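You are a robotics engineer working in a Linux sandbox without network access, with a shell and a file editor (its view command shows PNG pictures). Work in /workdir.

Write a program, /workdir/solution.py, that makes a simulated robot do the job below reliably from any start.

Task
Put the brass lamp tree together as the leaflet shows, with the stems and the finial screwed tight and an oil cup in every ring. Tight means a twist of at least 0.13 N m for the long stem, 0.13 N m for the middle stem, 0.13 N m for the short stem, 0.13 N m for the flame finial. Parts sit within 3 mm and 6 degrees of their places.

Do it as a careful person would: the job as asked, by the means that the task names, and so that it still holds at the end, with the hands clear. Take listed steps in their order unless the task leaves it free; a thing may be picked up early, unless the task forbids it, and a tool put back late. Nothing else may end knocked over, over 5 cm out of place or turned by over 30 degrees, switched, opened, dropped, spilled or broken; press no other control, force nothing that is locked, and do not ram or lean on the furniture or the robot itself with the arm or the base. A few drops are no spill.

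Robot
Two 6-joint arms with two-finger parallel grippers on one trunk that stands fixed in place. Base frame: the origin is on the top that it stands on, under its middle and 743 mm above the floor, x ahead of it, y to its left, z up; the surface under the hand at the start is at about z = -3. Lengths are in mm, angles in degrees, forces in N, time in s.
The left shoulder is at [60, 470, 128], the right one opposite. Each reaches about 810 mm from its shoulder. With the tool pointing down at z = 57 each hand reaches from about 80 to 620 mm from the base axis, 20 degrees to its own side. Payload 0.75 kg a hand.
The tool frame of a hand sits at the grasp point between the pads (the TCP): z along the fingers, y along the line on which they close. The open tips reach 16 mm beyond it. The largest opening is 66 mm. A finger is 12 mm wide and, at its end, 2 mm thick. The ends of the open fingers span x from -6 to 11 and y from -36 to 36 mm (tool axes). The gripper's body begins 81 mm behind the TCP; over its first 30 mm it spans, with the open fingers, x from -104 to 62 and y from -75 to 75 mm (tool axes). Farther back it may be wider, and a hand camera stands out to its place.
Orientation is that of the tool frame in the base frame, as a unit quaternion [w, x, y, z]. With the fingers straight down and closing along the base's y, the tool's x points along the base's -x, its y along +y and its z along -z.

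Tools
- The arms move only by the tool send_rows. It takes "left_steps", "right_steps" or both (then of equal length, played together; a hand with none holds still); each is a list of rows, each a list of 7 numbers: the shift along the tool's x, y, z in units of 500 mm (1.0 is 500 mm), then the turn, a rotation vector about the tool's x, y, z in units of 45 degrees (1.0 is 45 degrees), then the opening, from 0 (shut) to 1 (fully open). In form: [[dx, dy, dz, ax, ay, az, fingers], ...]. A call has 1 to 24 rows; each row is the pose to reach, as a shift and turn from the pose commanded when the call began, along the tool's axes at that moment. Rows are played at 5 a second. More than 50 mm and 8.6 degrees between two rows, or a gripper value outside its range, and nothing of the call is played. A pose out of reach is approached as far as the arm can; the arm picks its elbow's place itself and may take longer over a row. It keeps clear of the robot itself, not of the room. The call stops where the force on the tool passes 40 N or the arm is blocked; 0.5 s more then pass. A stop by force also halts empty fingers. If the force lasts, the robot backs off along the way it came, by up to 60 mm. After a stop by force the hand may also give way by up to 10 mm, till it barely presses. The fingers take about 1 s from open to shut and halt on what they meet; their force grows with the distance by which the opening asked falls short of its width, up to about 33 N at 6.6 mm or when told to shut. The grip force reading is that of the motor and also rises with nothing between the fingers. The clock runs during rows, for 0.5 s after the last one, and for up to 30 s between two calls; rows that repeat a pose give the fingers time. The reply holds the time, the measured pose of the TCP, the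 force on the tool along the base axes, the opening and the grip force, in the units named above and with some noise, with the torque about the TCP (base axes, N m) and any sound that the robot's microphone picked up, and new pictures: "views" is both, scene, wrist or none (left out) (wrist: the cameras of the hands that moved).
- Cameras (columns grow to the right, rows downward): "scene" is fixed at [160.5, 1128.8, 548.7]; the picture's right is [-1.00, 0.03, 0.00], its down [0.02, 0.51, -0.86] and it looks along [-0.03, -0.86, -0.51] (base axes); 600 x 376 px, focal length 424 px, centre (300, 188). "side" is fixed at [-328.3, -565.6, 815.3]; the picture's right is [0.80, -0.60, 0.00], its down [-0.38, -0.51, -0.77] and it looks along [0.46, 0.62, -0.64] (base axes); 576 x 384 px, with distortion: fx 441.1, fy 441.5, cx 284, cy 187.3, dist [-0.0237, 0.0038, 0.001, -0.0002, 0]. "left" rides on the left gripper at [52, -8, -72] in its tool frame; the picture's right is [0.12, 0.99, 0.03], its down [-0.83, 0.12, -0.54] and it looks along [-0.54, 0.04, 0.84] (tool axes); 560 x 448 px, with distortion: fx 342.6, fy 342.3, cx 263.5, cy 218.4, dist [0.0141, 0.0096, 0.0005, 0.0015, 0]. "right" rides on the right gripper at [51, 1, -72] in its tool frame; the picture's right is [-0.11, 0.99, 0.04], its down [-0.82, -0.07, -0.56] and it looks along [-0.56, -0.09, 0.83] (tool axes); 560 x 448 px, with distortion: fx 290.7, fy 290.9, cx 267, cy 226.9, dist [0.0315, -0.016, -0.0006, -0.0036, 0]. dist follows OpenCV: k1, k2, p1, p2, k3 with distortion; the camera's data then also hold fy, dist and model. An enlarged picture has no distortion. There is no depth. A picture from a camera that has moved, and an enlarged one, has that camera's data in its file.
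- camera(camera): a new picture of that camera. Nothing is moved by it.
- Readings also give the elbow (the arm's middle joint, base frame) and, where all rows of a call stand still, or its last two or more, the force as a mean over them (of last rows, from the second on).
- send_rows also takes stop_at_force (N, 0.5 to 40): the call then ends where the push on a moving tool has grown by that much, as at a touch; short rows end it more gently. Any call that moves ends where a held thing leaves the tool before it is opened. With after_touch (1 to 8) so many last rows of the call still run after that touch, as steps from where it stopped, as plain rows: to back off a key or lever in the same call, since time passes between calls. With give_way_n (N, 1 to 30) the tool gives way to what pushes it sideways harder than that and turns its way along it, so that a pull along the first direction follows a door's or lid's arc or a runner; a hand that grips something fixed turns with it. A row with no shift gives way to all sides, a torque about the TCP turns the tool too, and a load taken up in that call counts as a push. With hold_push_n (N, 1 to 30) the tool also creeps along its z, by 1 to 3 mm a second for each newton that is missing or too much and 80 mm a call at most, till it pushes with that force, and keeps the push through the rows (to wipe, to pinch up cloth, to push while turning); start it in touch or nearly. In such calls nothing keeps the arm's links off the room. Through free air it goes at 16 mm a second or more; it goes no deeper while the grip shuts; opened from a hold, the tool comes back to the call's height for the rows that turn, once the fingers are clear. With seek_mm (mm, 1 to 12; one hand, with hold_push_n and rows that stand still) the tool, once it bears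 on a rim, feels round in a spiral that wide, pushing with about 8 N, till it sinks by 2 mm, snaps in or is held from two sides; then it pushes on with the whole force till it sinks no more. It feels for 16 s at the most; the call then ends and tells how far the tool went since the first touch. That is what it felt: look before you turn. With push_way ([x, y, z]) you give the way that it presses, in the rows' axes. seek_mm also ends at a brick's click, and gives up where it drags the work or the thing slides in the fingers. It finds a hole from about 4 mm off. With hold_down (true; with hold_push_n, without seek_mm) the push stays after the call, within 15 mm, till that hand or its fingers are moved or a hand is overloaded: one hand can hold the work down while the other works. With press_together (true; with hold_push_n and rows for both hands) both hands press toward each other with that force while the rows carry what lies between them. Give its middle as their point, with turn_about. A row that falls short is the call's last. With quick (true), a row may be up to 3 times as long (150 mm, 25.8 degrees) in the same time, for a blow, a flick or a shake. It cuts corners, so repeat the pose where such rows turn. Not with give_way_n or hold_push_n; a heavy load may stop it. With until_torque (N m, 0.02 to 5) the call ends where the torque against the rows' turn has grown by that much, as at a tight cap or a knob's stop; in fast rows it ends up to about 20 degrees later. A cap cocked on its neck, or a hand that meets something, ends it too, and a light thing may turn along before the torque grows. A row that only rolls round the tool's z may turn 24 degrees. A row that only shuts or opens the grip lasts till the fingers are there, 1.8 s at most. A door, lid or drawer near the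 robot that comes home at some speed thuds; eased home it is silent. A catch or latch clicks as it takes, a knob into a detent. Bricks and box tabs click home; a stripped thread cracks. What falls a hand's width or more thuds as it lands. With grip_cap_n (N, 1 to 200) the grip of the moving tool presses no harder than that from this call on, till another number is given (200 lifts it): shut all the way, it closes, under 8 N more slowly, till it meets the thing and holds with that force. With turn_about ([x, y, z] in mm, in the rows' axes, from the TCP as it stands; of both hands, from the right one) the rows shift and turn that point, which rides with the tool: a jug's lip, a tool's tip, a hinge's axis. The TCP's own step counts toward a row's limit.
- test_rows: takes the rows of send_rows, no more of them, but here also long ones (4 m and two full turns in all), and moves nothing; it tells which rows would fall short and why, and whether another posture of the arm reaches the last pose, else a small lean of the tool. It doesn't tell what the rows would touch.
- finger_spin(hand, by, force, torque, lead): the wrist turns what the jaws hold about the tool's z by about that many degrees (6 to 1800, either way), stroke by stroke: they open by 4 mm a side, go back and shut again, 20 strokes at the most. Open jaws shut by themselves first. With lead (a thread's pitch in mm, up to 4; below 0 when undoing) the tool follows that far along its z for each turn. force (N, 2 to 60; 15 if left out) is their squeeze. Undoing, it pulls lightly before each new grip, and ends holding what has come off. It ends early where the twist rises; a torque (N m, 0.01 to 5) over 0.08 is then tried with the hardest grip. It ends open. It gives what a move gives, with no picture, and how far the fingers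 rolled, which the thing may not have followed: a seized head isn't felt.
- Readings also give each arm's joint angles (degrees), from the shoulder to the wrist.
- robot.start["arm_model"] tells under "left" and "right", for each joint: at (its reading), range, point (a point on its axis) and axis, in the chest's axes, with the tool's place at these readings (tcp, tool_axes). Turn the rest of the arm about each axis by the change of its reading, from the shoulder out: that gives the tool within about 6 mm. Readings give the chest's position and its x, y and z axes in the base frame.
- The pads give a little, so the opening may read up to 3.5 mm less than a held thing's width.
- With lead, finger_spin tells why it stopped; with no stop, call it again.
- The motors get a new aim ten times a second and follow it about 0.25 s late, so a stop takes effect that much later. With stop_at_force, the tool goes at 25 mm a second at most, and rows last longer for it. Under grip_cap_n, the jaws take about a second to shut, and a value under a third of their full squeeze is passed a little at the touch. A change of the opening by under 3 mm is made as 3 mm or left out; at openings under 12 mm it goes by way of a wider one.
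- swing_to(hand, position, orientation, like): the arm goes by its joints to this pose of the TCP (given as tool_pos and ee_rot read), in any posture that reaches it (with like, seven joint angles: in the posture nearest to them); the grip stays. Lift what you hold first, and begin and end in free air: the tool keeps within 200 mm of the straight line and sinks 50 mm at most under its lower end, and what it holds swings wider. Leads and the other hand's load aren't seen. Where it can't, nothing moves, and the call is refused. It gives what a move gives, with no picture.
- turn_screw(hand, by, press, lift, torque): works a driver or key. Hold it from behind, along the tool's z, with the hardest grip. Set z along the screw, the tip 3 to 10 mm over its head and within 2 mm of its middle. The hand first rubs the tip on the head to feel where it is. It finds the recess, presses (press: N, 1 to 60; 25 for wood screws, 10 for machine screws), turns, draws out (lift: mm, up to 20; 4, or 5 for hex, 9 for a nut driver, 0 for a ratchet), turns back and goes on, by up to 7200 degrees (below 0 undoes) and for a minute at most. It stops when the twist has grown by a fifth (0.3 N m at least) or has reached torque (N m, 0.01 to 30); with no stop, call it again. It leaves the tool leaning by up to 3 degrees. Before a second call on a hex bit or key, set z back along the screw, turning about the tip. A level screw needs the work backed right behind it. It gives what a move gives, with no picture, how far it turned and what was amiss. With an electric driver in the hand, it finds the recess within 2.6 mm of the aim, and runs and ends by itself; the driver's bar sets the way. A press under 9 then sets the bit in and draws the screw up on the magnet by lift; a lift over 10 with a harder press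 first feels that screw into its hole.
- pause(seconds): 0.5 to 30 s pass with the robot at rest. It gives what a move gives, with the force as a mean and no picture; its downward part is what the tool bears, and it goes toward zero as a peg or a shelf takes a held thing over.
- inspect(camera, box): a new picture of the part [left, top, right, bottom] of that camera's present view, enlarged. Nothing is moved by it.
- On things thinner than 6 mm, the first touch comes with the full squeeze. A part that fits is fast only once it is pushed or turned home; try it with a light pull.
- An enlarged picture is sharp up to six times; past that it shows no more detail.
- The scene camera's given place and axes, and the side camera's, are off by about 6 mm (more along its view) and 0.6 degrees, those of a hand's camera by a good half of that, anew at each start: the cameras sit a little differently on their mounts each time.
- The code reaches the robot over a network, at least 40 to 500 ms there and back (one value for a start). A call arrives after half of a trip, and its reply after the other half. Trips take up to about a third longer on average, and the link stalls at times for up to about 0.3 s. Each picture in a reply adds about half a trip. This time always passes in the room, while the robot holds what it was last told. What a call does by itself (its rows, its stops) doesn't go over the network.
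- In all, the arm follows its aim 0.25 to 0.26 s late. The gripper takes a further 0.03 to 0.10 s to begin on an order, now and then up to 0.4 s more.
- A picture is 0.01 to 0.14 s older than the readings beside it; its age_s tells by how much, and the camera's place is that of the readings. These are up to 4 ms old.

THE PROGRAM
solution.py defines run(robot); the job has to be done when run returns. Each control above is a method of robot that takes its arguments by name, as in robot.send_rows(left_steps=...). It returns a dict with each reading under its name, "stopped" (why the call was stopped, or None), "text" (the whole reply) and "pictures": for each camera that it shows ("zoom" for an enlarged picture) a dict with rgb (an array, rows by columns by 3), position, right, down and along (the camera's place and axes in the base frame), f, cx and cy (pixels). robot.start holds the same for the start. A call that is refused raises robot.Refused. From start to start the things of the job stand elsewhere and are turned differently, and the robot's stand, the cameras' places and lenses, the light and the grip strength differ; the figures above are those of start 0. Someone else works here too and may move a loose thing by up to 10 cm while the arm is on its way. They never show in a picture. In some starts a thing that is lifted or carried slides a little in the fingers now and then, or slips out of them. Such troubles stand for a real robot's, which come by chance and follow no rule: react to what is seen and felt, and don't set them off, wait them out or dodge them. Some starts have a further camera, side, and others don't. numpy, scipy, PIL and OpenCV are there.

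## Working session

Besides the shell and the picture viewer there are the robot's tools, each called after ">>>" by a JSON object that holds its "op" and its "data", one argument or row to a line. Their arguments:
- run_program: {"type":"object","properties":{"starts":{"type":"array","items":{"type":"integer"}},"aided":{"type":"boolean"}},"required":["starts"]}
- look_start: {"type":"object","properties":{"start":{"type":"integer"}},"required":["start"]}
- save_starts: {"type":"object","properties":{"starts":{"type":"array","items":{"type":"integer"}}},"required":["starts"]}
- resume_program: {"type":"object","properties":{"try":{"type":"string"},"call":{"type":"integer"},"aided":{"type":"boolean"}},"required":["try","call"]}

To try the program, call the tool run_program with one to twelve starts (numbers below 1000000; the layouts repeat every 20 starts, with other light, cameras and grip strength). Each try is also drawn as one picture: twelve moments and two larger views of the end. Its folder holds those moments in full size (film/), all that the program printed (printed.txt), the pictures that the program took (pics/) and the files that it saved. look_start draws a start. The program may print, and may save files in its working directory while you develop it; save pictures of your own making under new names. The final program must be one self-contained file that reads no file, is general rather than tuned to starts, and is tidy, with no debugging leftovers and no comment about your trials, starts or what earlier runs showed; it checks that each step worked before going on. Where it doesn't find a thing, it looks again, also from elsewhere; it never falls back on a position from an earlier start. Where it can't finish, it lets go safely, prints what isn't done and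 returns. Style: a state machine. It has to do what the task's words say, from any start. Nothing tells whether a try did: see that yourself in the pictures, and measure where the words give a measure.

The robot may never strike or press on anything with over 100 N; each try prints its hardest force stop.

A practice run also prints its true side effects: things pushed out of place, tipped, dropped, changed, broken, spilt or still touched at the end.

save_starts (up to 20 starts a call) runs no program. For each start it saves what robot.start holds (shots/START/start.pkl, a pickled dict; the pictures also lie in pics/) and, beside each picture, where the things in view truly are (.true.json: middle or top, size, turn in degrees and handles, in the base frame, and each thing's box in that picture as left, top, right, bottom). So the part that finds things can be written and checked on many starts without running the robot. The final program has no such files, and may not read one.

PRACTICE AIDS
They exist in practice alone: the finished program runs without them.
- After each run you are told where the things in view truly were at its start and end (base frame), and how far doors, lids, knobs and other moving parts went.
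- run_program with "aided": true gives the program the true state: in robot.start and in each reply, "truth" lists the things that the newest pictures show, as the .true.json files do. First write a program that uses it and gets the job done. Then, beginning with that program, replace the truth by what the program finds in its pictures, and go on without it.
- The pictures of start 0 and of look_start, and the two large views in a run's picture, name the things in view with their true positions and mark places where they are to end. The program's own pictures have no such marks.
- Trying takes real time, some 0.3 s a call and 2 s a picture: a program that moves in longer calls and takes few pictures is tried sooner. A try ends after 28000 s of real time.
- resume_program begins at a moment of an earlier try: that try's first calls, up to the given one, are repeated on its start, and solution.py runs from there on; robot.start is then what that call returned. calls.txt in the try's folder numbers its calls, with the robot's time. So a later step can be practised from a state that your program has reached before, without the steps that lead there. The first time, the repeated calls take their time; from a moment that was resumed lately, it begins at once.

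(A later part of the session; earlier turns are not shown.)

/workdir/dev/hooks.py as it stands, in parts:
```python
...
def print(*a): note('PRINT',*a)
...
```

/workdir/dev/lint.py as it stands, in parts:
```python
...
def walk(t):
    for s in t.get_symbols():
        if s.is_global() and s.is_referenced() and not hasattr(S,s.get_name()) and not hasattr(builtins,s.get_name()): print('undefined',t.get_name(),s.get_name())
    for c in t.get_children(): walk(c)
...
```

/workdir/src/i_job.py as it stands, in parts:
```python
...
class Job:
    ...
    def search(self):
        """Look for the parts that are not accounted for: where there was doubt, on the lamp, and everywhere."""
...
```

```bash
cd /workdir && cat src/e_arm.py; cat dev/hooks.py dev/e17.py; cat sum.sh lg.sh
```

```text
# --------------------------------------------------------------------------------------
# Moving an arm whose joints sag and stick
# --------------------------------------------------------------------------------------

OPEN = 66.0
WRIST, SHOULDER_AND_WRIST = [3, 4], [1, 3, 4]
SAG = np.array([0, 0.6, 0.54, 5.7, 2.3, 0])             # degrees for each unit of load
FRICTION = np.array([0.27, 0.12, 0.1, 0.04, 0.04, 0.3])  # degrees that a moving joint trails
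LOAD_FRICTION = np.array([0, 0.32, 0.28, 0, 0, 0])
EASY = LIMITS + [[3, 3, 26, 3, 115, 6], [-3, -3, -6, -3, -3, -6]]    # the joint ranges that are used


class Trouble(Exception):
    """A step did not go as it should."""


Load = collections.namedtuple("Load", "part frame")


class Arm(Linkage):
    """q is where the joints are, aim is where the present command is meant to hold them."""

    def __init__(self, robot, side):
        super().__init__(side, robot.start)
        self.robot = robot
        self.way = np.zeros(6)
        self.opening = OPEN
        self.load = None
        self.take(robot.start)
        self.goal = self.q
        self.shunned = []   # postures that have led to trouble

    def take(self, reply):
        self.q = self.aim = self.read_joints(reply)
        self.width = reply[self.side + "_grip_width"]
        self.twist = -self.read_tool(reply)[:3, 2] @ reply[self.side + "_wrist_torque"]

    def here(self):
        return self.tool(self.q)

    def solve(self, tool, slack=0.0):
        """Joint angles that truly put the tool there, or None where it is out of easy reach."""
        for angles in self.postures(tool)[:1]:
            q = self.unbent(angles)
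            if np.all(q > EASY[0] - slack) and np.all(q < EASY[1] + slack):
                return q
        return None

    def reach(self, tool):
        """The same, but at the edge of its reach the arm may lean the tool a little."""
        for lean, side in itertools.product((0, 1, 2, 4, 7, 11, 16), range(0, 360, 45)):
            q = self.solve(nudged(tool, np.append(np.zeros(3), lean * direction(side))), slack=2.5)
            if q is not None:
                return q
        raise Trouble(f"the {self.side} arm cannot reach that far")

    def command(self, q):
        """The pose to ask for so that the joints come to rest at q."""
        loads = self.loads(q)
        return self.links(q - SAG * loads + (FRICTION + LOAD_FRICTION * np.abs(loads)) * self.way)[6]

    def send(self, poses):
        """Play tool poses that are given relative to the present command."""
        rows = [[*(p[:3, 3] / 500), *(rotvec(p) / 45), self.opening / OPEN] for p in poses]
        reply = self.robot.send_rows(**{self.side + "_steps": np.array(rows).tolist()})
        self.take(reply)
        if reply["stopped"]:
            raise Trouble(f"the {self.side} arm was stopped: {reply['stopped']}")

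    def follow(self, path, pace=36.0, pressing=False):
        """Go through these joint angles at so many mm a row."""
        poses, last, self.goal = [self.command(self.aim)], self.aim, path[-1]
        for q in path:
            self.way = np.sign(np.round(q - last, 2))
            poses += [self.command(p) for p in np.linspace(last, q, 2 + int(np.abs(q - last).max() / 2))]
            last = q
        steps = [inverse(a) @ b for a, b in zip(poses, poses[1:])]
        run = np.cumsum([0] + [max(norm(s[:3, 3]) / pace, norm(rotvec(s)) / 8, 1e-6) for s in steps])
        base, stages = poses[0], np.linspace(0, run[-1], 2 + int(run[-1] / 20))
        for begin, end in zip(stages, stages[1:]):
            rows = np.arange(int(end - begin) + 3)
            speeds = np.minimum(np.minimum(rows, rows[::-1]) + 1, 3)
            marks = np.interp(begin + (end - begin) * np.cumsum(speeds) / speeds.sum(), run, range(len(run)))
            stops = [poses[k] @ pose(share * steps[k][:3, 3], rot(share * rotvec(steps[k])))
                     for k, share in ((int(m), m % 1) for m in marks * (1 - 1e-9))]
            self.send([inverse(base) @ stop for stop in stops + stops[-1:]])
            base = stops[-1]
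        if pressing:
            self.aim = last
        elif norm((self.tool(last) - self.here())[:3, 3]) > 30:
            raise Trouble(f"the {self.side} arm did not get where it was sent")

    def line(self, goal, pace=20.0, pressing=False):
        """Take the tool straight to this pose."""
        start = self.tool(self.aim)
        change = np.concatenate([goal[:3, 3] - start[:3, 3], rotvec(goal[:3, :3] @ start[:3, :3].T)])
        count = 1 + int(norm(change) / 15)
        path = [self.solve(nudged(start, change * k / count)) for k in range(1, count)]
        self.follow([q for q in path if q is not None] + [self.reach(goal)], pace, pressing)

    def nudge(self, point, shift, joints):
        """The change of these joints alone that shifts a point of the tool; the others stay stuck."""
        frames = self.links(self.bent(self.aim))
        origins, axes = self.pivots(frames)
        slopes = np.radians(np.cross(axes, apply(frames[6], point) - origins))
        change = np.zeros(6)
        change[joints] = np.linalg.lstsq(slopes[joints].T, shift, rcond=None)[0]
        change[5] = -change @ axes @ axes[5]
        return change

    def settle(self, goal, point, across=0.5, along=1.5):
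        """Creep until this point of the tool is where the goal has it. The wrist does the fine part."""
        for attempt in range(7):
            here = self.here()
            error = apply(goal, point) - apply(here, point)
            if attempt < 3 and (abs(error @ here[:3, 2]) > along or norm(error) > 5):
                self.line(goal, 6)
            elif norm(error @ here[:3, :2]) > across:
                self.follow([self.q + self.nudge(point, error, WRIST)])
            else:
                break

    def press(self, point, depth):
        """Lower a point of the tool slowly, against whatever it meets."""
        self.follow([self.aim + self.nudge(point, -depth * UP, SHOULDER_AND_WRIST)], 2, pressing=True)

    def roll(self, turn, step):
        """Roll the wrist by this angle, by at most the step in each row."""
        aim, calls = self.aim, 1 + int(abs(turn) / 170)
        angles = np.linspace(0, turn / calls, 2 + int(abs(turn) / calls / step))[1:]
        for _ in range(calls):
            self.send([pose(rotation=rz(angle)) for angle in angles])
        self.aim = np.append(aim[:5], self.q[5])

    def grip(self, opening):
        aim, self.opening = self.aim, min(opening, OPEN)
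        self.send([np.eye(4)] * 3)
        self.aim = aim

    def balls(self, q, opening, load_balls):
        """Balls that fill the arm from the elbow on, with what it carries."""
        frames = self.links(q + self.errors[:6])
        hand = np.vstack([hand_balls(opening, self.mount[:3, 3]), load_balls])
        hand[:, :3] = apply(frames[6], hand[:, :3])
        forearm = np.linspace(frames[2, :3, 3], frames[3, :3, 3], 7, endpoint=False)
        return np.vstack([hand, np.column_stack([forearm, np.full(7, 46)])])

    def picture(self, box=None):
        """A view from the hand's camera, enlarged to the box if one is given, the fingers masked."""
        if box is None:
            view = self.lens = View(self.robot.camera(camera=self.side)["pictures"][self.side], self.balance)
            if self.mount_quality < 0.9 and self.width > 60 and not self.load:
                self.check_mount(view)
        else:
            reply = self.robot.inspect(camera=self.side, box=[int(v) for v in box])
            view = View(reply["pictures"]["zoom"], self.balance)
        view.q = self.nearest(view.given @ inverse(self.given_mount), self.q)
        view.hidden = view.paint(placed(inverse(self.eye()), fingers(self.width)), int(view.focal[0] / 150))
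        return view

    def camera(self, view):
        return self.tool(view.q) @ self.eye()


import re, pickle, time, traceback, builtins
np.set_printoptions(precision=1,suppress=True,linewidth=200)
_LOG=[]; _N=[0]; _CLOCK=[0]; _REC=[]
def note(*a):
    line=f'[{_N[0]} t{_CLOCK[0]:.0f}] '+' '.join(f'{x:.2f}' if isinstance(x,float) else str(x) for x in a)
    with open('dev.txt','a') as f: f.write(line+'\n')
class Spy:
    def __init__(s,robot): s.r=robot; s.start=robot.start; s.Refused=robot.Refused
    def __getattr__(s,n):
        def f(**k):
            _N[0]+=1
            try: r=getattr(s.r,n)(**k)
            except s.Refused as e: note('REFUSED',n,e); raise
            _CLOCK[0]=r.get('clock',_CLOCK[0]); s.last=r
            extra=[l for l in r['text'].split('\n') if l.strip() and not re.match(r'(stops so far|clock|left_|right_|chest|(left|right) joints allow|[\d.]+ times)',l)]
            if n not in('camera','inspect') and (r['stopped'] or len(extra)>1 or (extra and not re.fullmatch(r'.{0,12}rows?.{0,22}',extra[0]))): note('TEXT',n,' | '.join(extra)[:420])
            return r
        return f
def overlay(view,part,frame,text=''):
    im=np.ascontiguousarray(view.image[...,::-1]).clip(0,255).astype(np.uint8).copy()
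    im[view.hidden]=im[view.hidden]*0.75+np.array([50,0,0])
    P,uv,n,o=contour(view,part,frame,120)
    if len(P):
        r,off,st=view.edges(uv,n,o==0,2); ok=np.isin(np.arange(len(uv)),r[abs(off)<1.3])
        for p,g in zip(uv,ok): cv2.circle(im,tuple(np.rint(p*8).astype(int)),11,(255,120,0) if g else (0,0,255),-1,cv2.LINE_AA,3)
    cv2.putText(im,text,(5,im.shape[0]-10),0,0.8,(255,255,255),2)
    return im
def hook(cls,name):
    def deco(g):
        f=getattr(cls,name); setattr(cls,name,lambda *a,**k:g(f,*a,**k))
    return deco
@hook(World,'identify')
def _(f,s,view,camera,mask):
    r=f(s,view,camera,mask)
    if r[1]:
        cv2.imwrite(f'i{_N[0]:04d}.jpg',overlay(view,r[1].part,r[2].frame,f'{_N[0]} {r[1].part.name} {r[0]:.2f}')); note('identify',r[1].part.name,r[1].tilt,r[1].place,float(r[0]),r[2].quality)
    return r
@hook(World,'match')
def _(f,s,arm,part,frame,distance,*a,**k):
    view,m=f(s,arm,part,frame,distance,*a,**k)
    cv2.imwrite(f'm{_N[0]:04d}.jpg',overlay(view,part,m.frame,f'{_N[0]} {part.name} {m.quality:.2f}'))
    note('match',arm.side,part.name,m.quality,'at',frame[:3,3],'off',mismatch(part,frame,arm.camera(view)@stretched(m.frame,s.scale)))
    _REC.append((_N[0],part.name,s.to_camera(arm.camera(view),frame),m.frame,m.quality,distance,np.packbits(view.hidden)))
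    return view,m
_CU=[None]
@hook(World,'close_up')
def _(f,s,*a): _CU[0]=f(s,*a); return _CU[0]
@hook(World,'hunt')
def _(f,s,arm,part,point):
    g=globals(); B=g['best_of']; got=[]
    g['best_of']=lambda r,n:(got.append(B(r,n)[0]),B(r,n))[1]
    try: r=f(s,arm,part,point)
    finally: g['best_of']=B
    v=_CU[0]; sc,fr=got[-1]; F=arm.camera(v)@stretched(fr,s.scale)
    cv2.imwrite(f'm{_N[0]:04d}.jpg',overlay(v,part,fr,f'{_N[0]} HUNT {part.name} {sc:.2f}')); note('hunt',part.name,float(sc),'near',np.array(point),'at',F[:3,3],'slant %.0f'%slant(F))
    return r
@hook(Arm,'follow')
def _(f,s,path,*a,**k):
    goal=s.tool(path[-1]); r=f(s,path,*a,**k); L=s.robot.last
    note('  move',s.side[0],len(path),goal[:3,3],'err',s.here()[:3,3]-goal[:3,3],'dq',np.array2string(s.q-path[-1],precision=2),'F',L[s.side+'_contact_force'],'w',s.width)
    return r
def pack(w):
    def th(t): return (t.part.name,t.tilt,t.place.tolist())
    T=list(dict.fromkeys(w.things+[s.thing for s in w.sightings]))
    return dict(n=_N[0],arms=[(a.errors.tolist(),a.mount.tolist(),a.way.tolist(),float(a.opening),a.load and (a.load.part.name,a.load.frame.tolist())) for a in w.arms],table=float(w.table),scale=float(w.scale),T=[th(t) for t in T],things=len(w.things),
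      sightings=[(w.arms.index(s.linkage),s.q.tolist(),T.index(s.thing),s.frame.tolist(),s.information.tolist()) for s in w.sightings],lamp=[(l.part.name,l.frame.tolist()) for l in w.lamp],heights=w.heights.astype(int).tolist(),site=None if w.site is None else list(map(float,w.site)))
def checkpoint(w,tag):
    open(f'ck_{_N[0]:04d}.txt','w').write(repr(pack(w))); note('CHECKPOINT',tag)
def unpack(robot,d):
    BY={p.name:p for p in KIT}; robot.start=dict(robot.pause(seconds=0.5)); robot.start['pictures']={h:robot.camera(camera=h)['pictures'][h] for h in ('left','right')}; _N[0]+=d['n']
    w=World(robot)
    for a,(e,m,way,o,l) in zip(w.arms,d['arms']): a.errors[:]=e; a.mount=np.array(m); a.mount_quality=1; a.way=np.array(way); a.opening=o; a.load=l and Load(BY[l[0]],np.array(l[1]))
    w.table,w.scale=d['table'],d['scale']; T=[Thing(BY[n],t,p) for n,t,p in d['T']]; w.things=T[:d['things']]
    w.sightings=[Sighting(w.arms[a],np.array(q),w.arms[a].loads(np.array(q)),T[t],np.array(f),np.array(i)) for a,q,t,f,i in d['sightings']]
    w.lamp=[Load(BY[n],np.array(f)) for n,f in d['lamp']]; w.heights=np.array(d['heights'],float)
    w.site=np.array(d.get('site') or [270,110.])
    return w
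def draw_map(w,name):
    im=cv2.resize((255-w.heights*(GROUND[...,0]>-999)).astype(np.uint8),None,fx=10,fy=10,interpolation=cv2.INTER_NEAREST); im=cv2.cvtColor(im,cv2.COLOR_GRAY2BGR)
    for x,y,r,lo,hi in posts(w.pieces_of(w.known())): cv2.circle(im,(int((y+1010)/2),int((x+250)/2)),int(r/2),(0,140,220),1)
    for p in w.doubts: cv2.circle(im,(int((p[1]+1010)/2),int((p[0]+250)/2)),2,(0,0,255),-1)
    cv2.imwrite(name,im[::-1,::-1])
@hook(Hand,'check_load')
def _(f,s):
    old=s.arm.load.frame; f(s); l=s.arm.load; note('  in hand',apply(l.frame,GRIPS[l.part][0]*s.world.scale*UP),'axis',l.frame[:3,2]*57.3,'w',s.arm.width)
    d=mismatch(l.part,old,l.frame)
    if norm(d[:3])>3 or norm(d[3:])>4: note('SLID',l.part.name,d)
@hook(Hand,'clasp')
def _(f,s,m):
    w=s.world; note('PICK',s.arm.side,m.thing.part.name,m.thing.tilt,m.thing.place,'cost',float(m.cost),'leans %.0f %.0f'%tuple(angle_between((x@m.grasp)[:3,2],-UP) for x in (w.frame_of(m.thing),m.target)),'to',m.target[:3,3],'FINAL' if m.final else ''); return f(s,m)
@hook(Hand,'line_up')
def _(f,s,*a):
    s.arm.T=f(s,*a); s.arm.rise=a[1]; return s.arm.T
@hook(Arm,'press')
def _(f,s,p,*a):
    g=lambda:(apply(s.here(),p)-s.T[:3,3]); b=g(); f(s,p,*a); note('PRESS',s.load.part.name,'rise %.1f'%s.rise,b,'->',g(),'F',s.robot.last[s.side+'_contact_force'])
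def truth(hand):
    if 'truth' not in hand.arm.robot.r.start: return ''
    r=hand.arm.robot.camera(camera='scene'); s=hand.world.site
    T=r['truth']; T=T['things'] if isinstance(T,dict) else T
    return ' '.join('%s:%d'%(t['name'][0]+t['name'].split()[-1][:3],t['yaw']) for t in sorted(T,key=lambda t:t['centre'][2]) if norm(np.array(t['centre'][:2])-s)<15 and 'dish' not in t['name'] and 'col' not in t['name'])
_TW=[]
@hook(Arm,'roll')
def _(f,s,*a): f(s,*a); _TW.append(s.twist)
@hook(Hand,'twist')
def _(f,s):
    _TW.clear(); p=s.arm.here(); angle=1
    try: r=f(s)
    finally:
        b=np.median(s.idle_twists); note('TWIST',s.world.lamp[-1].part.name,'back' if angle<0 else 'fwd',len(_TW),'idle %.2f'%b,*[round((t*np.sign(angle)-b)*100) for t in _TW[-12:]],'walk',(inverse(p)@s.arm.here())[:3,3],'w',s.arm.width,truth(s))
    return r
@hook(Hand,'regrip')
def _(f,s,*a):
    r=f(s,*a); note('REGRIP h',float(r),'w',s.arm.width); return r
@hook(Hand,'catch_thread')
def _(f,s,*a):
    r=f(s,*a); note('CAUGHT',r); return r
for _n in ('survey','search','choose_site','clear_way','recover','finish','tighten','check','inspect','stagger','resume_screwing','drag'):
    @hook(Job,_n)
    def _(f,s,_n=_n):
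        note('STATE',_n); r=f(s)
        if _n=='choose_site':
            w=s.world; checkpoint(w,'site'); draw_map(w,'map.png'); note('SITE',w.site,'table',float(w.table),'scale',float(w.scale*100),*[a.errors[:6] for a in w.arms])
        if _n=='inspect': note('HEADINGS',*[heading(l.frame[:3,0])%90 for l in s.world.on_lamp(*TIERS)],len(s.world.on_lamp(*CUPS)),'cups',truth(s.hand))
        if _n=='check': checkpoint(s.world,'ON %d %s'%(len(s.world.lamp),s.world.lamp[-1].part.name)); s.world.lamp[-1].part in (SMALL_CROSS,SMALL_CUP) and note('TRUTH',truth(s.hand))
        return r
def print(*a): note('PRINT',*a)
def main(robot): Job(robot).run()
def run(robot):
    t=time.time()
    try: main(Spy(robot))
    except Exception: note('CRASH',traceback.format_exc()[-900:])
    finally: pickle.dump(_REC,open('matches.pkl','wb')); note('END real',time.time()-t,'cpu',time.process_time())
_T0=time.time()
@hook(Job,'recover')
def _(f,s):
    n=open('dev.txt').read().count('not found')
    if n>1 or s.visits[s.recover,len(s.world.lamp)]>4 or _N[0]>2200: return s.finish
    return f(s)
#!/bin/sh
# usage: sum.sh NNN [max lines per start]
for d in /workdir/runs/$1_start*; do echo "== $(basename $d): $(grep 'CHECKPOINT' $d/dev.txt | tail -1 | cut -d' ' -f4-) $(grep 'END real' $d/dev.txt)"; grep -E "PRINT|SLID|CRASH|Error|REFUSED" $d/dev.txt | cut -c1-150 | head -${2:-6}; done
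#!/bin/sh
# usage: lg.sh RUN from to [exclude-regex]
grep -vE "stops so far: [0-9]+, the hardest at [0-9]+ N$|${4:-XXXX}" /workdir/runs/$1/dev.txt | awk -F'[][ ]' -v a=$2 -v b=$3 '$2>=a && $2<=b' | sed 's/  */ /g' | cut -c1-${5:-170}
```

```bash
cd /workdir && for s in 103 119 114 115 105; do echo == $s; grep -E "HEADINGS|TWIST|STATE stagger|CHECKPOINT ON (16|17|18|11|10) " runs/029_start$s/dev.txt | sed 's/  */ /g' | grep -vE "TWIST (long|middle)" | cut -c1-130; done
```

```text
== 103
[791 t1244] CHECKPOINT ON 10 middle stem
[798 t1247] HEADINGS 24.01 4 cups 
[821 t1290] CHECKPOINT ON 11 small cross
[925 t1470] HEADINGS 24.02 67.71 8 cups 
[925 t1470] STATE stagger
[948 t1506] HEADINGS 24.03 69.14 8 cups 
[1049 t1688] TWIST short stem fwd 41 idle 0.16 -1 0 0 2 1 -2 -3 1 -2 -2 3 2 walk [-0.3 0. 0.8] w 21.20 
[1095 t1744] TWIST short stem fwd 40 idle 0.16 2 -2 -2 0 -3 1 -1 1 0 -2 -3 -1 walk [-0.1 -0.8 0.7] w 21.20 
[1143 t1804] TWIST short stem fwd 40 idle 0.16 -2 -1 -3 -2 -3 1 -6 1 2 -5 -2 -5 walk [-0.2 0.1 0.8] w 21.20 
[1190 t1861] TWIST short stem fwd 41 idle 0.16 -1 -3 2 -1 0 3 0 2 0 2 -1 3 walk [-0.6 -0.4 0.3] w 21.20 
[1230 t1913] TWIST short stem fwd 31 idle 0.16 0 3 -1 2 -3 3 1 2 15 17 22 26 walk [ 1.5 0.7 -0.7] w 21.40 
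[1240 t1929] TWIST short stem fwd 2 idle 0.16 23 31 walk [ 0.1 -0.1 -0. ] w 21.20 
[1244 t1935] CHECKPOINT ON 16 short stem
[1255 t1938] HEADINGS 21.94 62.15 8 cups 
[1283 t1993] CHECKPOINT ON 17 crown dish
[1350 t2113] HEADINGS 21.89 62.13 8 cups 
[1499 t2383] TWIST finial fwd 34 idle 0.16 -4 0 3 -2 4 -5 -1 3 -3 0 -3 -4 walk [-0.8 -0.3 0.8] w 18.60 
[1541 t2437] TWIST finial fwd 34 idle 0.16 -1 -1 -2 -1 0 0 -2 -2 -4 -3 3 3 walk [-0.1 0.6 1. ] w 19.20 
[1582 t2488] TWIST finial fwd 34 idle 0.16 -3 -5 -3 -1 -1 3 1 0 -1 -2 -3 1 walk [0.3 0.6 1.1] w 18.40 
[1603 t2516] TWIST finial fwd 15 idle 0.16 2 5 9 13 17 18 23 23 20 14 21 21 walk [-0.4 0.3 0.4] w 18.00 
[1611 t2527] TWIST finial fwd 3 idle 0.16 14 22 27 walk [ 0. -0.1 0.4] w 17.80 
[1615 t2534] CHECKPOINT ON 18 finial
[1626 t2537] HEADINGS 19.12 56.92 8 cups 
== 119
[960 t1413] HEADINGS 21.40 4 cups 
[1008 t1484] HEADINGS 20.17 4 cups 
[1086 t1587] HEADINGS 18.39 4 cups 
[1139 t1666] CHECKPOINT ON 10 middle stem
[1147 t1675] HEADINGS 16.38 4 cups 
[1176 t1723] CHECKPOINT ON 11 small cross
[1274 t1886] HEADINGS 16.55 63.04 8 cups 
[1376 t2050] TWIST short stem fwd 40 idle 0.17 -3 2 0 -1 0 0 -3 -2 -2 -4 0 -3 walk [-0. 0.5 0.9] w 21.50 
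[1423 t2104] TWIST short stem fwd 40 idle 0.17 2 0 -1 -2 -5 2 -3 2 -2 1 2 -1 walk [0.1 0.8 0.8] w 21.50 
[1474 t2164] TWIST short stem fwd 40 idle 0.17 0 1 -2 -7 0 -2 -4 -2 -1 -2 4 0 walk [-0.1 0.8 0.6] w 21.50 
[1492 t2186] TWIST short stem fwd 11 idle 0.17 2 -1 3 0 -1 2 -2 0 4 22 24 walk [-0.2 0.1 0.3] w 21.60 
[1502 t2198] TWIST short stem fwd 4 idle 0.17 11 16 21 26 walk [-1. -0.3 -0. ] w 21.60 
[1506 t2204] CHECKPOINT ON 16 short stem
[1517 t2206] HEADINGS 15.77 61.28 8 cups 
[1547 t2257] CHECKPOINT ON 17 crown dish
[1596 t2351] HEADINGS 15.72 61.26 8 cups 
[1704 t2519] TWIST finial fwd 34 idle 0.16 -3 -1 1 -1 0 -1 -4 -1 -3 2 -3 1 walk [-0.4 -0.1 1.2] w 19.70 
[1752 t2577] TWIST finial fwd 35 idle 0.16 -3 -5 -5 0 -2 -2 -3 5 4 0 2 5 walk [-1.7 -1.2 0.8] w 18.60 
[1797 t2629] TWIST finial fwd 34 idle 0.16 -1 -2 -5 -6 -1 0 -4 1 3 0 5 5 walk [-1.7 -1.3 0.8] w 19.00 
[1826 t2664] TWIST finial fwd 21 idle 0.16 0 -1 -2 -3 -3 -2 9 11 17 19 17 26 walk [0.7 0.2 0.4] w 19.60 
[1844 t2687] TWIST finial fwd 9 idle 0.16 14 15 9 14 20 23 22 19 28 walk [-3.3 -1.4 0.2] w 18.80 
[1863 t2710] TWIST finial fwd 11 idle 0.16 20 19 19 15 10 18 17 19 21 21 19 walk [-1.7 -1.2 -0.1] w 18.40 
[1882 t2733] TWIST finial fwd 11 idle 0.16 16 22 17 18 16 8 7 14 15 23 24 walk [-2.3 -1.8 0.3] w 18.50 
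[1894 t2750] TWIST finial fwd 4 idle 0.16 6 18 15 23 walk [-0.4 -0.3 0.2] w 18.40 
[1898 t2755] CHECKPOINT ON 18 finial
[1909 t2757] HEADINGS 13.50 54.40 8 cups 
== 114
[139 t187] HEADINGS 0 cups 
[782 t1136] CHECKPOINT ON 10 middle stem
[789 t1138] HEADINGS 83.93 4 cups 
[814 t1178] CHECKPOINT ON 11 small cross
[955 t1443] HEADINGS 83.96 42.86 8 cups 
[955 t1443] STATE stagger
[977 t1468] HEADINGS 83.94 39.39 8 cups 
[1099 t1670] TWIST short stem fwd 40 idle 0.13 0 0 0 2 -1 3 -2 1 2 -3 -2 -2 walk [ 0.1 -0.1 1.2] w 23.70 
[1145 t1719] TWIST short stem fwd 40 idle 0.13 2 3 0 -2 0 -2 -4 0 -3 -1 1 -3 walk [-0.2 0.4 0.7] w 23.70 
[1169 t1748] TWIST short stem fwd 16 idle 0.13 3 -1 2 3 0 -3 1 18 17 17 22 24 walk [-0.5 -0.4 0.3] w 23.70 
[1177 t1758] TWIST short stem fwd 1 idle 0.13 28 walk [ 0. -0.1 0. ] w 23.70 
[1181 t1764] CHECKPOINT ON 16 short stem
[1192 t1766] HEADINGS 82.81 36.70 8 cups 
[1240 t1854] CHECKPOINT ON 17 crown dish
[1367 t2049] TWIST finial fwd 35 idle 0.13 -3 -3 -3 0 -4 -1 -3 0 -2 4 -1 6 walk [ 0.2 -0. 1.1] w 20.80 
[1418 t2105] TWIST finial fwd 40 idle 0.13 -4 2 -1 3 -1 -2 1 0 0 -1 -3 0 walk [0.1 0.1 1. ] w 20.80 
[1458 t2148] TWIST finial fwd 33 idle 0.13 0 -2 -1 -2 -2 -1 1 5 17 17 21 27 walk [1.3 0.5 0.9] w 20.50 
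[1472 t2167] TWIST finial fwd 3 idle 0.13 18 20 25 walk [-1.2 -0.4 0.2] w 20.80 
[1476 t2173] CHECKPOINT ON 18 finial
[1487 t2175] HEADINGS 81.52 34.50 8 cups 
== 115
[742 t1251] CHECKPOINT ON 10 middle stem
[749 t1254] HEADINGS 54.87 4 cups 
[772 t1295] CHECKPOINT ON 11 small cross
[915 t1585] HEADINGS 54.91 8.53 8 cups 
[915 t1585] STATE stagger
[941 t1618] HEADINGS 54.91 11.05 8 cups 
[1050 t1820] TWIST short stem fwd 40 idle 0.15 0 0 0 -4 1 -2 -1 -3 2 1 -1 1 walk [-0.1 -0.2 1. ] w 23.80 
[1096 t1876] TWIST short stem fwd 40 idle 0.15 1 1 0 2 4 2 4 -1 4 0 5 -4 walk [-0.5 -0.2 0.9] w 23.80 
[1146 t1937] TWIST short stem fwd 41 idle 0.15 -4 3 5 -1 0 5 1 0 0 0 -2 1 walk [-0.1 -0.1 0.6] w 23.80 
[1163 t1960] TWIST short stem fwd 8 idle 0.15 0 2 -1 2 -3 4 23 28 walk [-0.1 0.3 0.2] w 23.80 
[1173 t1973] TWIST short stem fwd 5 idle 0.15 19 14 16 21 26 walk [ 0.5 0. -0.1] w 23.80 
[1177 t1980] CHECKPOINT ON 16 short stem
[1188 t1982] HEADINGS 54.71 9.41 8 cups 
[1231 t2068] CHECKPOINT ON 17 crown dish
[1249 t2095] HEADINGS 54.69 9.42 8 cups 
[1389 t2345] TWIST finial fwd 41 idle 0.15 1 0 -1 -1 -4 -2 1 0 -3 1 -4 -1 walk [-0.1 0.7 1.5] w 21.10 
[1430 t2396] TWIST finial fwd 33 idle 0.15 1 7 2 -1 3 2 -2 -2 7 12 13 23 walk [0.9 0.5 0.7] w 20.70 
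[1441 t2413] TWIST finial fwd 2 idle 0.15 15 26 walk [-0. 0.1 -0. ] w 20.50 
[1445 t2419] CHECKPOINT ON 18 finial
[1456 t2422] HEADINGS 54.58 8.72 8 cups 
== 105
[735 t1095] CHECKPOINT ON 10 middle stem
[743 t1105] HEADINGS 44.38 4 cups 
[775 t1157] CHECKPOINT ON 11 small cross
[988 t1531] HEADINGS 44.13 88.55 8 cups 
[988 t1531] STATE stagger
[1009 t1554] HEADINGS 44.18 0.95 8 cups 
[1114 t1716] TWIST short stem fwd 40 idle 0.17 3 2 -2 2 -2 -1 1 -2 0 0 -2 1 walk [-0.3 -0.7 0.9] w 24.40 
[1162 t1766] TWIST short stem fwd 40 idle 0.17 1 0 -4 -1 -3 -2 -1 2 -2 0 1 1 walk [0.1 0.5 1.1] w 24.40 
[1211 t1818] TWIST short stem fwd 40 idle 0.16 -3 -1 3 0 -3 2 0 1 2 0 1 -2 walk [0.1 0.2 1. ] w 24.20 
[1239 t1851] TWIST short stem fwd 16 idle 0.16 -3 1 -1 4 -1 1 2 -1 2 8 14 23 walk [ 1.5 -1. 0.3] w 24.40 
[1249 t1864] TWIST short stem fwd 2 idle 0.16 23 29 walk [-0. 0.1 0.1] w 24.40 
[1253 t1870] CHECKPOINT ON 16 short stem
[1265 t1880] HEADINGS 43.38 88.49 8 cups 
[1315 t1966] CHECKPOINT ON 17 crown dish
[1447 t2167] TWIST finial fwd 34 idle 0.16 -1 0 3 0 0 0 3 -2 2 0 1 2 walk [ 0.1 -0.3 0.4] w 20.90 
[1487 t2209] TWIST finial fwd 34 idle 0.16 -2 -7 -2 4 0 -1 -2 -1 -1 -3 -1 1 walk [0.4 0.9 1. ] w 21.80 
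[1528 t2251] TWIST finial fwd 34 idle 0.16 1 1 0 1 -1 -2 0 -3 2 -5 -2 -2 walk [0.3 0.4 0.8] w 20.90 
[1569 t2294] TWIST finial fwd 34 idle 0.16 2 -1 1 -2 -3 3 -3 -1 1 -3 1 -2 walk [-0.2 -0.1 1.2] w 21.60 
[1599 t2326] TWIST finial fwd 23 idle 0.16 0 -1 -1 2 3 -4 -1 8 20 22 18 26 walk [-0.2 -0.2 0.4] w 21.30 
[1606 t2334] TWIST finial fwd 2 idle 0.16 23 28 walk [-0.4 0. 0.1] w 21.30 
[1610 t2340] CHECKPOINT ON 18 finial
[1621 t2342] HEADINGS 42.36 86.63 8 cups 
```

```bash
cd /workdir && cat dev/tw.py dev/zz.py dev/off.py dev/ed.py; ls runs | tail -30; ls dev
```

```text
import re,sys,glob
for d in sorted(glob.glob(f'/workdir/runs/{sys.argv[1]}_start*')):
    print('==',d[-3:],end=''); cur=None
    for l in open(d+'/dev.txt'):
        if 'CAUGHT' in l: print('\n ',l.split()[0],l.split()[-1][0],end=' ')
        m=re.search(r'TWIST (\w+).* (fwd|back) (\d+) idle (\S+) (.*) walk.* w (\S+) (.*)',l)
        if m:
            v=[int(x) for x in m[5].split()]; T=dict(x.split(':') for x in m[7].split())
            if m[2]=='back': print('b%d'%max(v),end='')
            elif v[-1]>23: print('/f%s(%s)'%(m[3],','.join(T.get(k,'') for k in {'long':['lste'],'middle':['lste','lcro','mste'],'short':['lcro','mste','scro'],'finial':['lcro','mste','scro']}[m[1]])),end=' ')
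            else: print('~',end='')
        if 'HEADINGS' in l: print('H',*l.split()[3:5],end=' ')
    print()
import re,sys,glob
for r in sorted(glob.glob(f'/workdir/runs/{sys.argv[1]}*')):
    out=[];st=None
    for l in open(r+'/dev.txt'):
        m=re.search(r'match (l|r)\w+ (.*) (\S+) at \[(.*?)\] off \[(.*?)\]',l)
        if 'STATE check' in l: st=1
        elif m and st:
            o=[float(x) for x in m.group(5).split()]; n=''.join(w[0] for w in m.group(2).split())+m.group(2)[-1]; out.append(f"{n}{'' if m.group(1)=='l' else '*'}{p}/{o[2]:.0f}"); st=None
        m=re.search(r'PRESS (.*) rise (\S+) \[(.*?)\] -> \[(.*?)\]',l)
        if m: p='%.0f'%float(m.group(4).split()[2]) if 'cup' in l else ''
    print(r[-3:],' '.join(out))
import sys,pickle,os,glob,re
sys.path.insert(0,'/workdir')
from solution import *
import solution as S
S.note=lambda *a:None
class Fake:
    def __init__(s,n): s.start=pickle.load(open(f'/workdir/shots/{n%20}/start.pkl','rb')); s.s0=s.start
    def pause(s,**k): return s.s0
    def camera(s,camera): return s.s0
def load(run,call=None):
    n=int(run.split('start')[1]); f=f'/workdir/runs/{run}/ck_{call:04d}.txt' if call else sorted(glob.glob(f'/workdir/runs/{run}/ck_*.txt'))[0]
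    w=unpack(Fake(n),eval(open(f).read()))
    for a in w.arms: a.q=a.aim=a.solve(pose([230,a.shoulder[1]*1.1,290],DOWN))
    return w
from builtins import print
import json
from PIL import Image
def raw(run,name):
    f=glob.glob(f'/workdir/runs/{run}/pics/{name}.json')[0]; p=json.load(open(f)); p['rgb']=np.array(Image.open(f[:-4]+'png').convert('RGB')); return p
def world_of(run,call=None):
    w=load(run,call)
    for a in w.arms:
        a.lens=View(raw(run,'000_'+a.side)); shown=a.lens.image[a.lens.paint(placed(inverse(a.mount),fingers(66)))]; a.balance=unit(FINGER_COLOUR)/unit(np.median(shown,axis=0))
    return w
import functools
@functools.cache
def names(run):
    P=sorted((os.path.basename(f)[:-5] for f in glob.glob(f'/workdir/runs/{run}/pics/*.json') if '/000_' not in f),key=lambda n:int(n.split('_')[0]))
    return dict(zip([int(l.split()[0]) for l in open(f'/workdir/runs/{run}/calls.txt') if 'camera' in l or 'inspect' in l],P))
def view_of(run,call,a,width=66):
    v=View(raw(run,names(run)[call]),a.balance); v.q=a.nearest(v.given@inverse(a.mount),np.array([0,0,90,0,90,0.]))
    v.hidden=v.paint(placed(inverse(a.eye()),fingers(width)),int(v.focal[0]/150)); return v
def lines(run): return [(int(re.match(r'\[(\d+)',l).group(1)),l.split('] ',1)[1].strip()) for l in open(f'/workdir/runs/{run}/dev.txt') if l[0]=='[']
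BY={p.name:p for p in KIT}
def edit(p,*pairs):
    p='/workdir/'+p; s=open(p).read()
    for a,b in pairs:
        assert s.count(a)==1,(p,a,s.count(a)); s=s.replace(a,b)
    open(p,'w').write(s)
def span(p,a,b,new):
    p='/workdir/'+p; s=open(p).read(); i=s.index(a); j=s.index(b,i+1) if b else len(s); open(p,'w').write(s[:i]+new+s[j:])
022_start3
023_start0
023_start1
023_start12
023_start14
023_start3
024_start14
025_start14
026_start14
027_start14
028_start100
028_start101
028_start102
028_start104
028_start106
028_start107
028_start108
028_start109
029_start103
029_start105
029_start110
029_start111
029_start112
029_start113
029_start114
029_start115
029_start116
029_start117
029_start118
029_start119
campose.py
common.py
dims.pkl
dims.py
e1.py
e10.py
e11.py
e12.py
e13.py
e14.py
e15.py
e16.py
e17.py
e2.py
e3.py
e4.py
e5.py
e6.py
e7.py
e8.py
e9.py
ed.py
edgeview.py
errfit.py
fing.py
fing2.py
fitprof.py
fkfit.py
hooks.py
ident.py
idt.py
kin0.py
lag.py
lag2.py
lint.py
notes_of.py
off.py
resid.py
sim.py
state.py
tw.py
vis0.py
zs.py
zz.py
```

```bash
cd /workdir && cat > dev/drag.py <<'E'
import re,sys,glob
for d in sorted(sum((glob.glob(f'/workdir/runs/{n}_start*') for n in sys.argv[1:]),[])):
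    st='pre';H={};tw={}
    try: L=open(d+'/dev.txt').read().split('\n')
    except: continue
    for l in L:
        m=re.search(r'TWIST (\w+).* (fwd|back) (\d+) idle (\S+) (.*) walk.* w (\S+)',l)
        if m:
            if m[1] in('short','finial'): st=m[1]
            v=[int(x) for x in m[5].split()]; n=sum(x>8 for x in v)
            if n: tw.setdefault(m[1],[]).append('%d:%d'%(n,v[-1]))
        m=re.search(r'HEADINGS (\S+) (\S+) 8 cups',l)
        if m: H[st]=(float(m[1]),(float(m[2])-float(m[1]))%90)
    sc=re.findall(r'scale (\S+)',open(d+'/dev.txt').read())
    if H: print(d.split('/')[-1],sc[-1:] ,' '.join('%s %.1f/%.1f'%(k,*v) for k,v in H.items()),{k:' '.join(v) for k,v in tw.items()})
E
python3 dev/drag.py 020 021 022 023 024 025 026 027 028 029
```

```text
029_start103 ['87.82'] pre 24.0/45.1 short 21.9/40.2 finial 19.1/37.8 {'long': '3:27 7:38 1:42 1:36', 'middle': '9:28 3:32', 'short': '4:26 2:31', 'finial': '10:21 3:27'}
029_start105 ['99.57'] pre 44.2/46.8 short 43.4/45.1 finial 42.4/44.3 {'long': '3:27 1:25 4:29', 'middle': '10:25 2:33', 'short': '2:23 2:29', 'finial': '4:26 2:28'}
029_start114 ['96.67'] pre 83.9/45.5 short 82.8/43.9 finial 81.5/43.0 {'long': '7:25 3:39 4:40', 'middle': '6:32 5:29', 'short': '5:24 1:28', 'finial': '4:27 3:25'}
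029_start115 ['97.47'] pre 54.9/46.1 short 54.7/44.7 finial 54.6/44.1 {'long': '3:28 3:30 2:34 1:26 3:36 3:35 1:30 2:29', 'middle': '3:34 5:38', 'short': '2:28 5:26', 'finial': '3:23 2:26'}
029_start119 ['88.65'] pre 16.6/46.5 short 15.7/45.5 finial 13.5/40.9 {'long': '4:28 10:27 5:27 4:30', 'middle': '10:29 6:19 6:20 10:26 7:18 10:26 12:27 12:21 11:18 7:26 10:28 11:16 1:37 1:44 9:22 2:41 1:34 7:18 7:19 7:25 1:34 9:38 9:29 5:19', 'short': '2:24 4:26', 'finial': '6:26 9:28 11:19 9:24 3:23'}
```

```bash
cd /workdir && grep -l "TWIST.* back" runs/*/dev.txt; grep -h "TWIST.* back" runs/*/dev.txt | sed 's/  */ /g' | cut -c1-150 | head -30
```

```text
runs/028_start100/dev.txt
runs/028_start101/dev.txt
runs/028_start102/dev.txt
runs/028_start104/dev.txt
runs/028_start106/dev.txt
runs/028_start107/dev.txt
runs/028_start108/dev.txt
runs/028_start109/dev.txt
[355 t456] TWIST long stem back 2 idle 0.11 3 4 walk [-0.1 0.2 -0. ] w 28.60 lfoo:-97 lste:-33
[384 t489] TWIST long stem back 1 idle 0.11 39 walk [0.3 0.7 0.2] w 28.60 lfoo:-98 lste:-142
[395 t499] TWIST long stem back 1 idle 0.11 44 walk [ 0.2 -0. 0. ] w 28.90 lfoo:-98 lste:-142
[410 t520] TWIST long stem back 1 idle 0.11 38 walk [-0. 0. -0.1] w 28.60 lfoo:-98 lste:-142
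[765 t1007] TWIST middle stem back 3 idle 0.12 12 4 -2 walk [ 0.1 -0.1 -0.1] w 26.50 lfoo:-98 lste:-142 lcro:30 mste:33
[781 t1027] TWIST middle stem back 1 idle 0.11 23 walk [-0. -0.1 0. ] w 26.50 lfoo:-98 lste:-142 lcro:30 mste:20
[796 t1040] TWIST middle stem back 3 idle 0.11 7 0 1 walk [-0. -0.1 0. ] w 26.30 lfoo:-98 lste:-142 lcro:30 mste:34
[811 t1059] TWIST middle stem back 1 idle 0.11 19 walk [-0. -0. -0.] w 26.50 lfoo:-98 lste:-142 lcro:29 mste:19
[825 t1072] TWIST middle stem back 1 idle 0.11 26 walk [-0. 0. 0.] w 26.50 lfoo:-98 lste:-143 lcro:29 mste:19
[838 t1089] TWIST middle stem back 3 idle 0.12 15 2 2 walk [ 0.1 -0. -0.1] w 26.30 lfoo:-98 lste:-143 lcro:29 mste:33
[855 t1105] TWIST middle stem back 3 idle 0.12 11 1 1 walk [-0. -0. -0.1] w 26.50 lfoo:-98 lste:-143 lcro:29 mste:34
[871 t1125] TWIST middle stem back 1 idle 0.12 18 walk [-0. 0. 0.] w 26.50 lfoo:-98 lste:-143 lcro:29 mste:19
[887 t1141] TWIST middle stem back 3 idle 0.12 12 4 0 walk [-0.1 -0.4 -0.1] w 26.50 lfoo:-98 lste:-143 lcro:29 mste:33
[366 t580] TWIST long stem back 2 idle 0.11 -3 1 walk [-0.1 -0.1 0. ] w 27.50 lfoo:-97 lste:142
[388 t610] TWIST long stem back 2 idle 0.11 -1 4 walk [-0.1 0.1 -0.1] w 27.50 lfoo:-97 lste:103
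[413 t638] TWIST long stem back 2 idle 0.11 5 2 walk [ 0. -0.1 -0. ] w 27.50 lfoo:-97 lste:47
[439 t674] TWIST long stem back 1 idle 0.11 32 walk [-0. 0. -0.] w 27.50 lfoo:-98 lste:-23
[450 t686] TWIST long stem back 1 idle 0.11 43 walk [ 0.2 0. -0.2] w 27.50 lfoo:-98 lste:-23
[463 t708] TWIST long stem back 1 idle 0.11 39 walk [ 0.5 -0. -0.1] w 27.50 lfoo:-98 lste:-23
[852 t1336] TWIST middle stem back 1 idle 0.12 17 walk [-0. 0. 0.1] w 25.50 lfoo:-98 lste:-23 lcro:-68 mste:-153
[866 t1357] TWIST middle stem back 3 idle 0.12 15 3 5 walk [ 0.1 -0.1 0. ] w 25.50 lfoo:-98 lste:-23 lcro:-68 mste:-140
[880 t1373] TWIST middle stem back 1 idle 0.12 30 walk [ 0.3 -0.2 0.1] w 25.50 lfoo:-98 lste:-23 lcro:-68 mste:-156
[898 t1403] TWIST middle stem back 1 idle 0.12 28 walk [ 0.2 -0.1 0. ] w 25.50 lfoo:-98 lste:-23 lcro:-68 mste:-158
[910 t1418] TWIST middle stem back 1 idle 0.12 32 walk [ 0.1 -0. 0.1] w 25.50 lfoo:-98 lste:-23 lcro:-68 mste:-158
[435 t745] TWIST long stem back 3 idle 0.13 9 -1 -3 walk [-0. -0. -0.1] w 28.10 lfoo:-80 lste:133
[449 t769] TWIST long stem back 1 idle 0.13 26 walk [-0. 0.1 -0. ] w 28.10 lfoo:-80 lste:119
[462 t787] TWIST long stem back 2 idle 0.13 3 11 walk [-0.1 0.1 -0.1] w 28.10 lfoo:-80 lste:128
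[477 t813] TWIST long stem back 1 idle 0.13 25 walk [-0.5 0.3 0.1] w 28.10 lfoo:-80 lste:119
[491 t833] TWIST long stem back 2 idle 0.13 3 3 walk [-0. -0. -0.1] w 28.10 lfoo:-80 lste:129
[503 t854] TWIST long stem back 1 idle 0.13 20 walk [-0.2 0.1 -0. ] w 28.10 lfoo:-81 lste:119
```

```bash
cd /workdir && for s in 100 101 104; do echo == $s; grep -hE "TWIST|REGRIP" runs/028_start$s/dev.txt | sed 's/  */ /g; s/TWIST//; s/ stem//; s/walk \[.*\] w/w/' | cut -d' ' -f3- | grep -v REGRIP | cut -c1-120 | head -24; done
```

```text
== 100
 long fwd 40 idle 0.10 3 1 6 1 -3 -7 -3 3 -1 0 -2 1 w 28.60 lfoo:-97 lste:-48
 long fwd 41 idle 0.10 -1 1 -3 -1 1 5 3 2 3 1 3 -1 w 28.60 lfoo:-97 lste:-2
 long fwd 7 idle 0.10 1 6 4 5 3 19 29 w 28.60 lfoo:-97 lste:-45
 long back 2 idle 0.11 3 4 w 28.60 lfoo:-97 lste:-33
 long fwd 17 idle 0.11 8 2 3 3 2 0 0 0 6 13 20 47 w 28.60 lfoo:-98 lste:-142
 long back 1 idle 0.11 39 w 28.60 lfoo:-98 lste:-142
 long fwd 1 idle 0.11 31 w 28.60 lfoo:-98 lste:-142
 long back 1 idle 0.11 44 w 28.90 lfoo:-98 lste:-142
 long fwd 1 idle 0.11 38 w 28.90 lfoo:-98 lste:-142
 long back 1 idle 0.11 38 w 28.60 lfoo:-98 lste:-142
 long fwd 1 idle 0.11 35 w 28.60 lfoo:-98 lste:-142
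 middle fwd 40 idle 0.11 -2 0 -2 -2 -3 3 -1 -1 1 0 2 1 w 26.50 lfoo:-98 lste:-142 lcro:30 mste:-30
 middle fwd 41 idle 0.11 2 1 1 1 -1 3 1 -1 -2 -2 1 -2 w 26.30 lfoo:-98 lste:-142 lcro:30 mste:15
 middle fwd 41 idle 0.11 5 1 -1 2 1 1 1 -1 0 2 0 -1 w 26.50 lfoo:-98 lste:-142 lcro:30 mste:64
 middle fwd 7 idle 0.12 -3 -2 0 3 1 17 28 w 26.50 lfoo:-98 lste:-142 lcro:30 mste:18
 middle back 3 idle 0.12 12 4 -2 w 26.50 lfoo:-98 lste:-142 lcro:30 mste:33
 middle fwd 5 idle 0.11 -1 15 24 17 27 w 26.50 lfoo:-98 lste:-142 lcro:30 mste:17
 middle back 1 idle 0.11 23 w 26.50 lfoo:-98 lste:-142 lcro:30 mste:20
 middle fwd 2 idle 0.11 14 25 w 26.50 lfoo:-98 lste:-142 lcro:30 mste:18
 middle back 3 idle 0.11 7 0 1 w 26.30 lfoo:-98 lste:-142 lcro:30 mste:34
 middle fwd 5 idle 0.11 0 9 20 23 33 w 26.50 lfoo:-98 lste:-142 lcro:29 mste:16
 middle back 1 idle 0.11 19 w 26.50 lfoo:-98 lste:-142 lcro:29 mste:19
 middle fwd 3 idle 0.11 24 19 35 w 26.50 lfoo:-98 lste:-143 lcro:29 mste:15
 middle back 1 idle 0.11 26 w 26.50 lfoo:-98 lste:-143 lcro:29 mste:19
== 101
 long fwd 40 idle 0.11 -3 -4 0 0 2 1 -2 4 -1 0 0 -4 w 27.50 lfoo:-97 lste:158
 long fwd 40 idle 0.11 1 -2 1 -3 -3 0 -4 -1 -5 0 -4 -3 w 27.50 lfoo:-97 lste:-158
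 long fwd 10 idle 0.11 -3 2 -2 1 1 -3 -1 0 19 25 w 27.50 lfoo:-97 lste:131
 long back 2 idle 0.11 -3 1 w 27.50 lfoo:-97 lste:142
 long fwd 10 idle 0.11 6 10 3 7 4 3 8 4 15 58 w 27.50 lfoo:-97 lste:91
 long back 2 idle 0.11 -1 4 w 27.50 lfoo:-97 lste:103
 long fwd 14 idle 0.11 11 9 3 15 18 18 12 15 9 20 17 26 w 27.50 lfoo:-97 lste:35
 long back 2 idle 0.11 5 2 w 27.50 lfoo:-97 lste:47
 long fwd 14 idle 0.11 2 3 7 7 7 4 3 3 5 14 17 38 w 27.50 lfoo:-98 lste:-22
 long back 1 idle 0.11 32 w 27.50 lfoo:-98 lste:-23
 long fwd 1 idle 0.11 60 w 27.50 lfoo:-98 lste:-23
 long back 1 idle 0.11 43 w 27.50 lfoo:-98 lste:-23
 long fwd 1 idle 0.11 52 w 27.50 lfoo:-98 lste:-23
 long back 1 idle 0.11 39 w 27.50 lfoo:-98 lste:-23
 long fwd 1 idle 0.11 52 w 27.50 lfoo:-98 lste:-23
 middle fwd 40 idle 0.12 -2 1 3 0 5 4 0 2 2 3 3 3 w 25.50 lfoo:-98 lste:-23 lcro:-68 mste:-170
 middle fwd 41 idle 0.12 8 3 2 -2 0 -1 -6 0 -2 4 2 2 w 25.50 lfoo:-98 lste:-23 lcro:-68 mste:-124
 middle fwd 41 idle 0.12 4 1 -1 -1 6 3 2 -1 -3 -1 0 2 w 25.50 lfoo:-98 lste:-23 lcro:-68 mste:-78
 middle fwd 12 idle 0.12 3 -1 2 4 5 0 1 3 -2 6 17 27 w 25.50 lfoo:-98 lste:-23 lcro:-68 mste:-155
 middle back 1 idle 0.12 17 w 25.50 lfoo:-98 lste:-23 lcro:-68 mste:-153
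 middle fwd 1 idle 0.12 28 w 25.50 lfoo:-98 lste:-23 lcro:-68 mste:-155
 middle back 3 idle 0.12 15 3 5 w 25.50 lfoo:-98 lste:-23 lcro:-68 mste:-140
 middle fwd 4 idle 0.12 1 13 23 37 w 25.50 lfoo:-98 lste:-23 lcro:-69 mste:-158
 middle back 1 idle 0.12 30 w 25.50 lfoo:-98 lste:-23 lcro:-68 mste:-156
== 104
 long fwd 41 idle 0.14 0 1 -1 0 2 3 2 5 4 1 2 0 w 26.40 lfoo:-80 lste:-59
 long fwd 40 idle 0.13 -3 1 3 0 -5 -3 0 -1 -1 1 2 0 w 26.40 lfoo:-80 lste:-15
 long fwd 29 idle 0.13 0 1 1 2 1 2 -4 3 5 2 20 29 w 26.40 lfoo:-80 lste:131
 long back 1 idle 0.13 36 w 26.50 lfoo:-80 lste:131
 long fwd 1 idle 0.13 38 w 26.40 lfoo:-80 lste:131
 long back 1 idle 0.13 40 w 26.50 lfoo:-80 lste:131
 long fwd 1 idle 0.13 41 w 26.40 lfoo:-80 lste:131
 long back 1 idle 0.13 38 w 26.50 lfoo:-80 lste:131
 long fwd 1 idle 0.13 43 w 26.50 lfoo:-80 lste:131
 middle fwd 40 idle 0.14 -2 -4 -1 -2 -1 0 1 0 0 0 -2 3 w 24.10 lfoo:-81 lste:131 lcro:-89 mste:-84
 middle fwd 40 idle 0.13 3 1 1 3 1 -2 0 4 -1 1 -1 0 w 24.50 lfoo:-81 lste:131 lcro:-89 mste:-39
 middle fwd 17 idle 0.14 -2 -2 4 5 0 -2 0 2 1 22 23 29 w 24.50 lfoo:-81 lste:131 lcro:-89 mste:-149
 middle back 1 idle 0.14 16 w 24.30 lfoo:-81 lste:131 lcro:-89 mste:-146
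 middle fwd 2 idle 0.14 20 26 w 24.50 lfoo:-81 lste:131 lcro:-89 mste:-147
 middle back 3 idle 0.14 11 5 -1 w 24.50 lfoo:-81 lste:131 lcro:-89 mste:-136
 middle fwd 4 idle 0.14 1 19 17 29 w 24.50 lfoo:-81 lste:131 lcro:-89 mste:-150
 middle back 1 idle 0.14 21 w 24.30 lfoo:-81 lste:131 lcro:-89 mste:-147
 middle fwd 3 idle 0.14 19 24 30 w 24.50 lfoo:-81 lste:131 lcro:-89 mste:-150
 middle back 1 idle 0.14 20 w 24.50 lfoo:-81 lste:131 lcro:-89 mste:-147
 middle fwd 3 idle 0.14 19 13 25 w 24.50 lfoo:-81 lste:131 lcro:-89 mste:-149
 middle back 3 idle 0.14 9 4 0 w 24.30 lfoo:-81 lste:131 lcro:-89 mste:-133
 middle fwd 4 idle 0.14 -1 11 19 24 w 24.50 lfoo:-81 lste:131 lcro:-89 mste:-148
 middle back 3 idle 0.14 12 5 -4 w 24.50 lfoo:-81 lste:131 lcro:-89 mste:-132
 middle fwd 5 idle 0.14 -1 8 18 24 32 w 24.50 lfoo:-81 lste:131 lcro:-89 mste:-150
```

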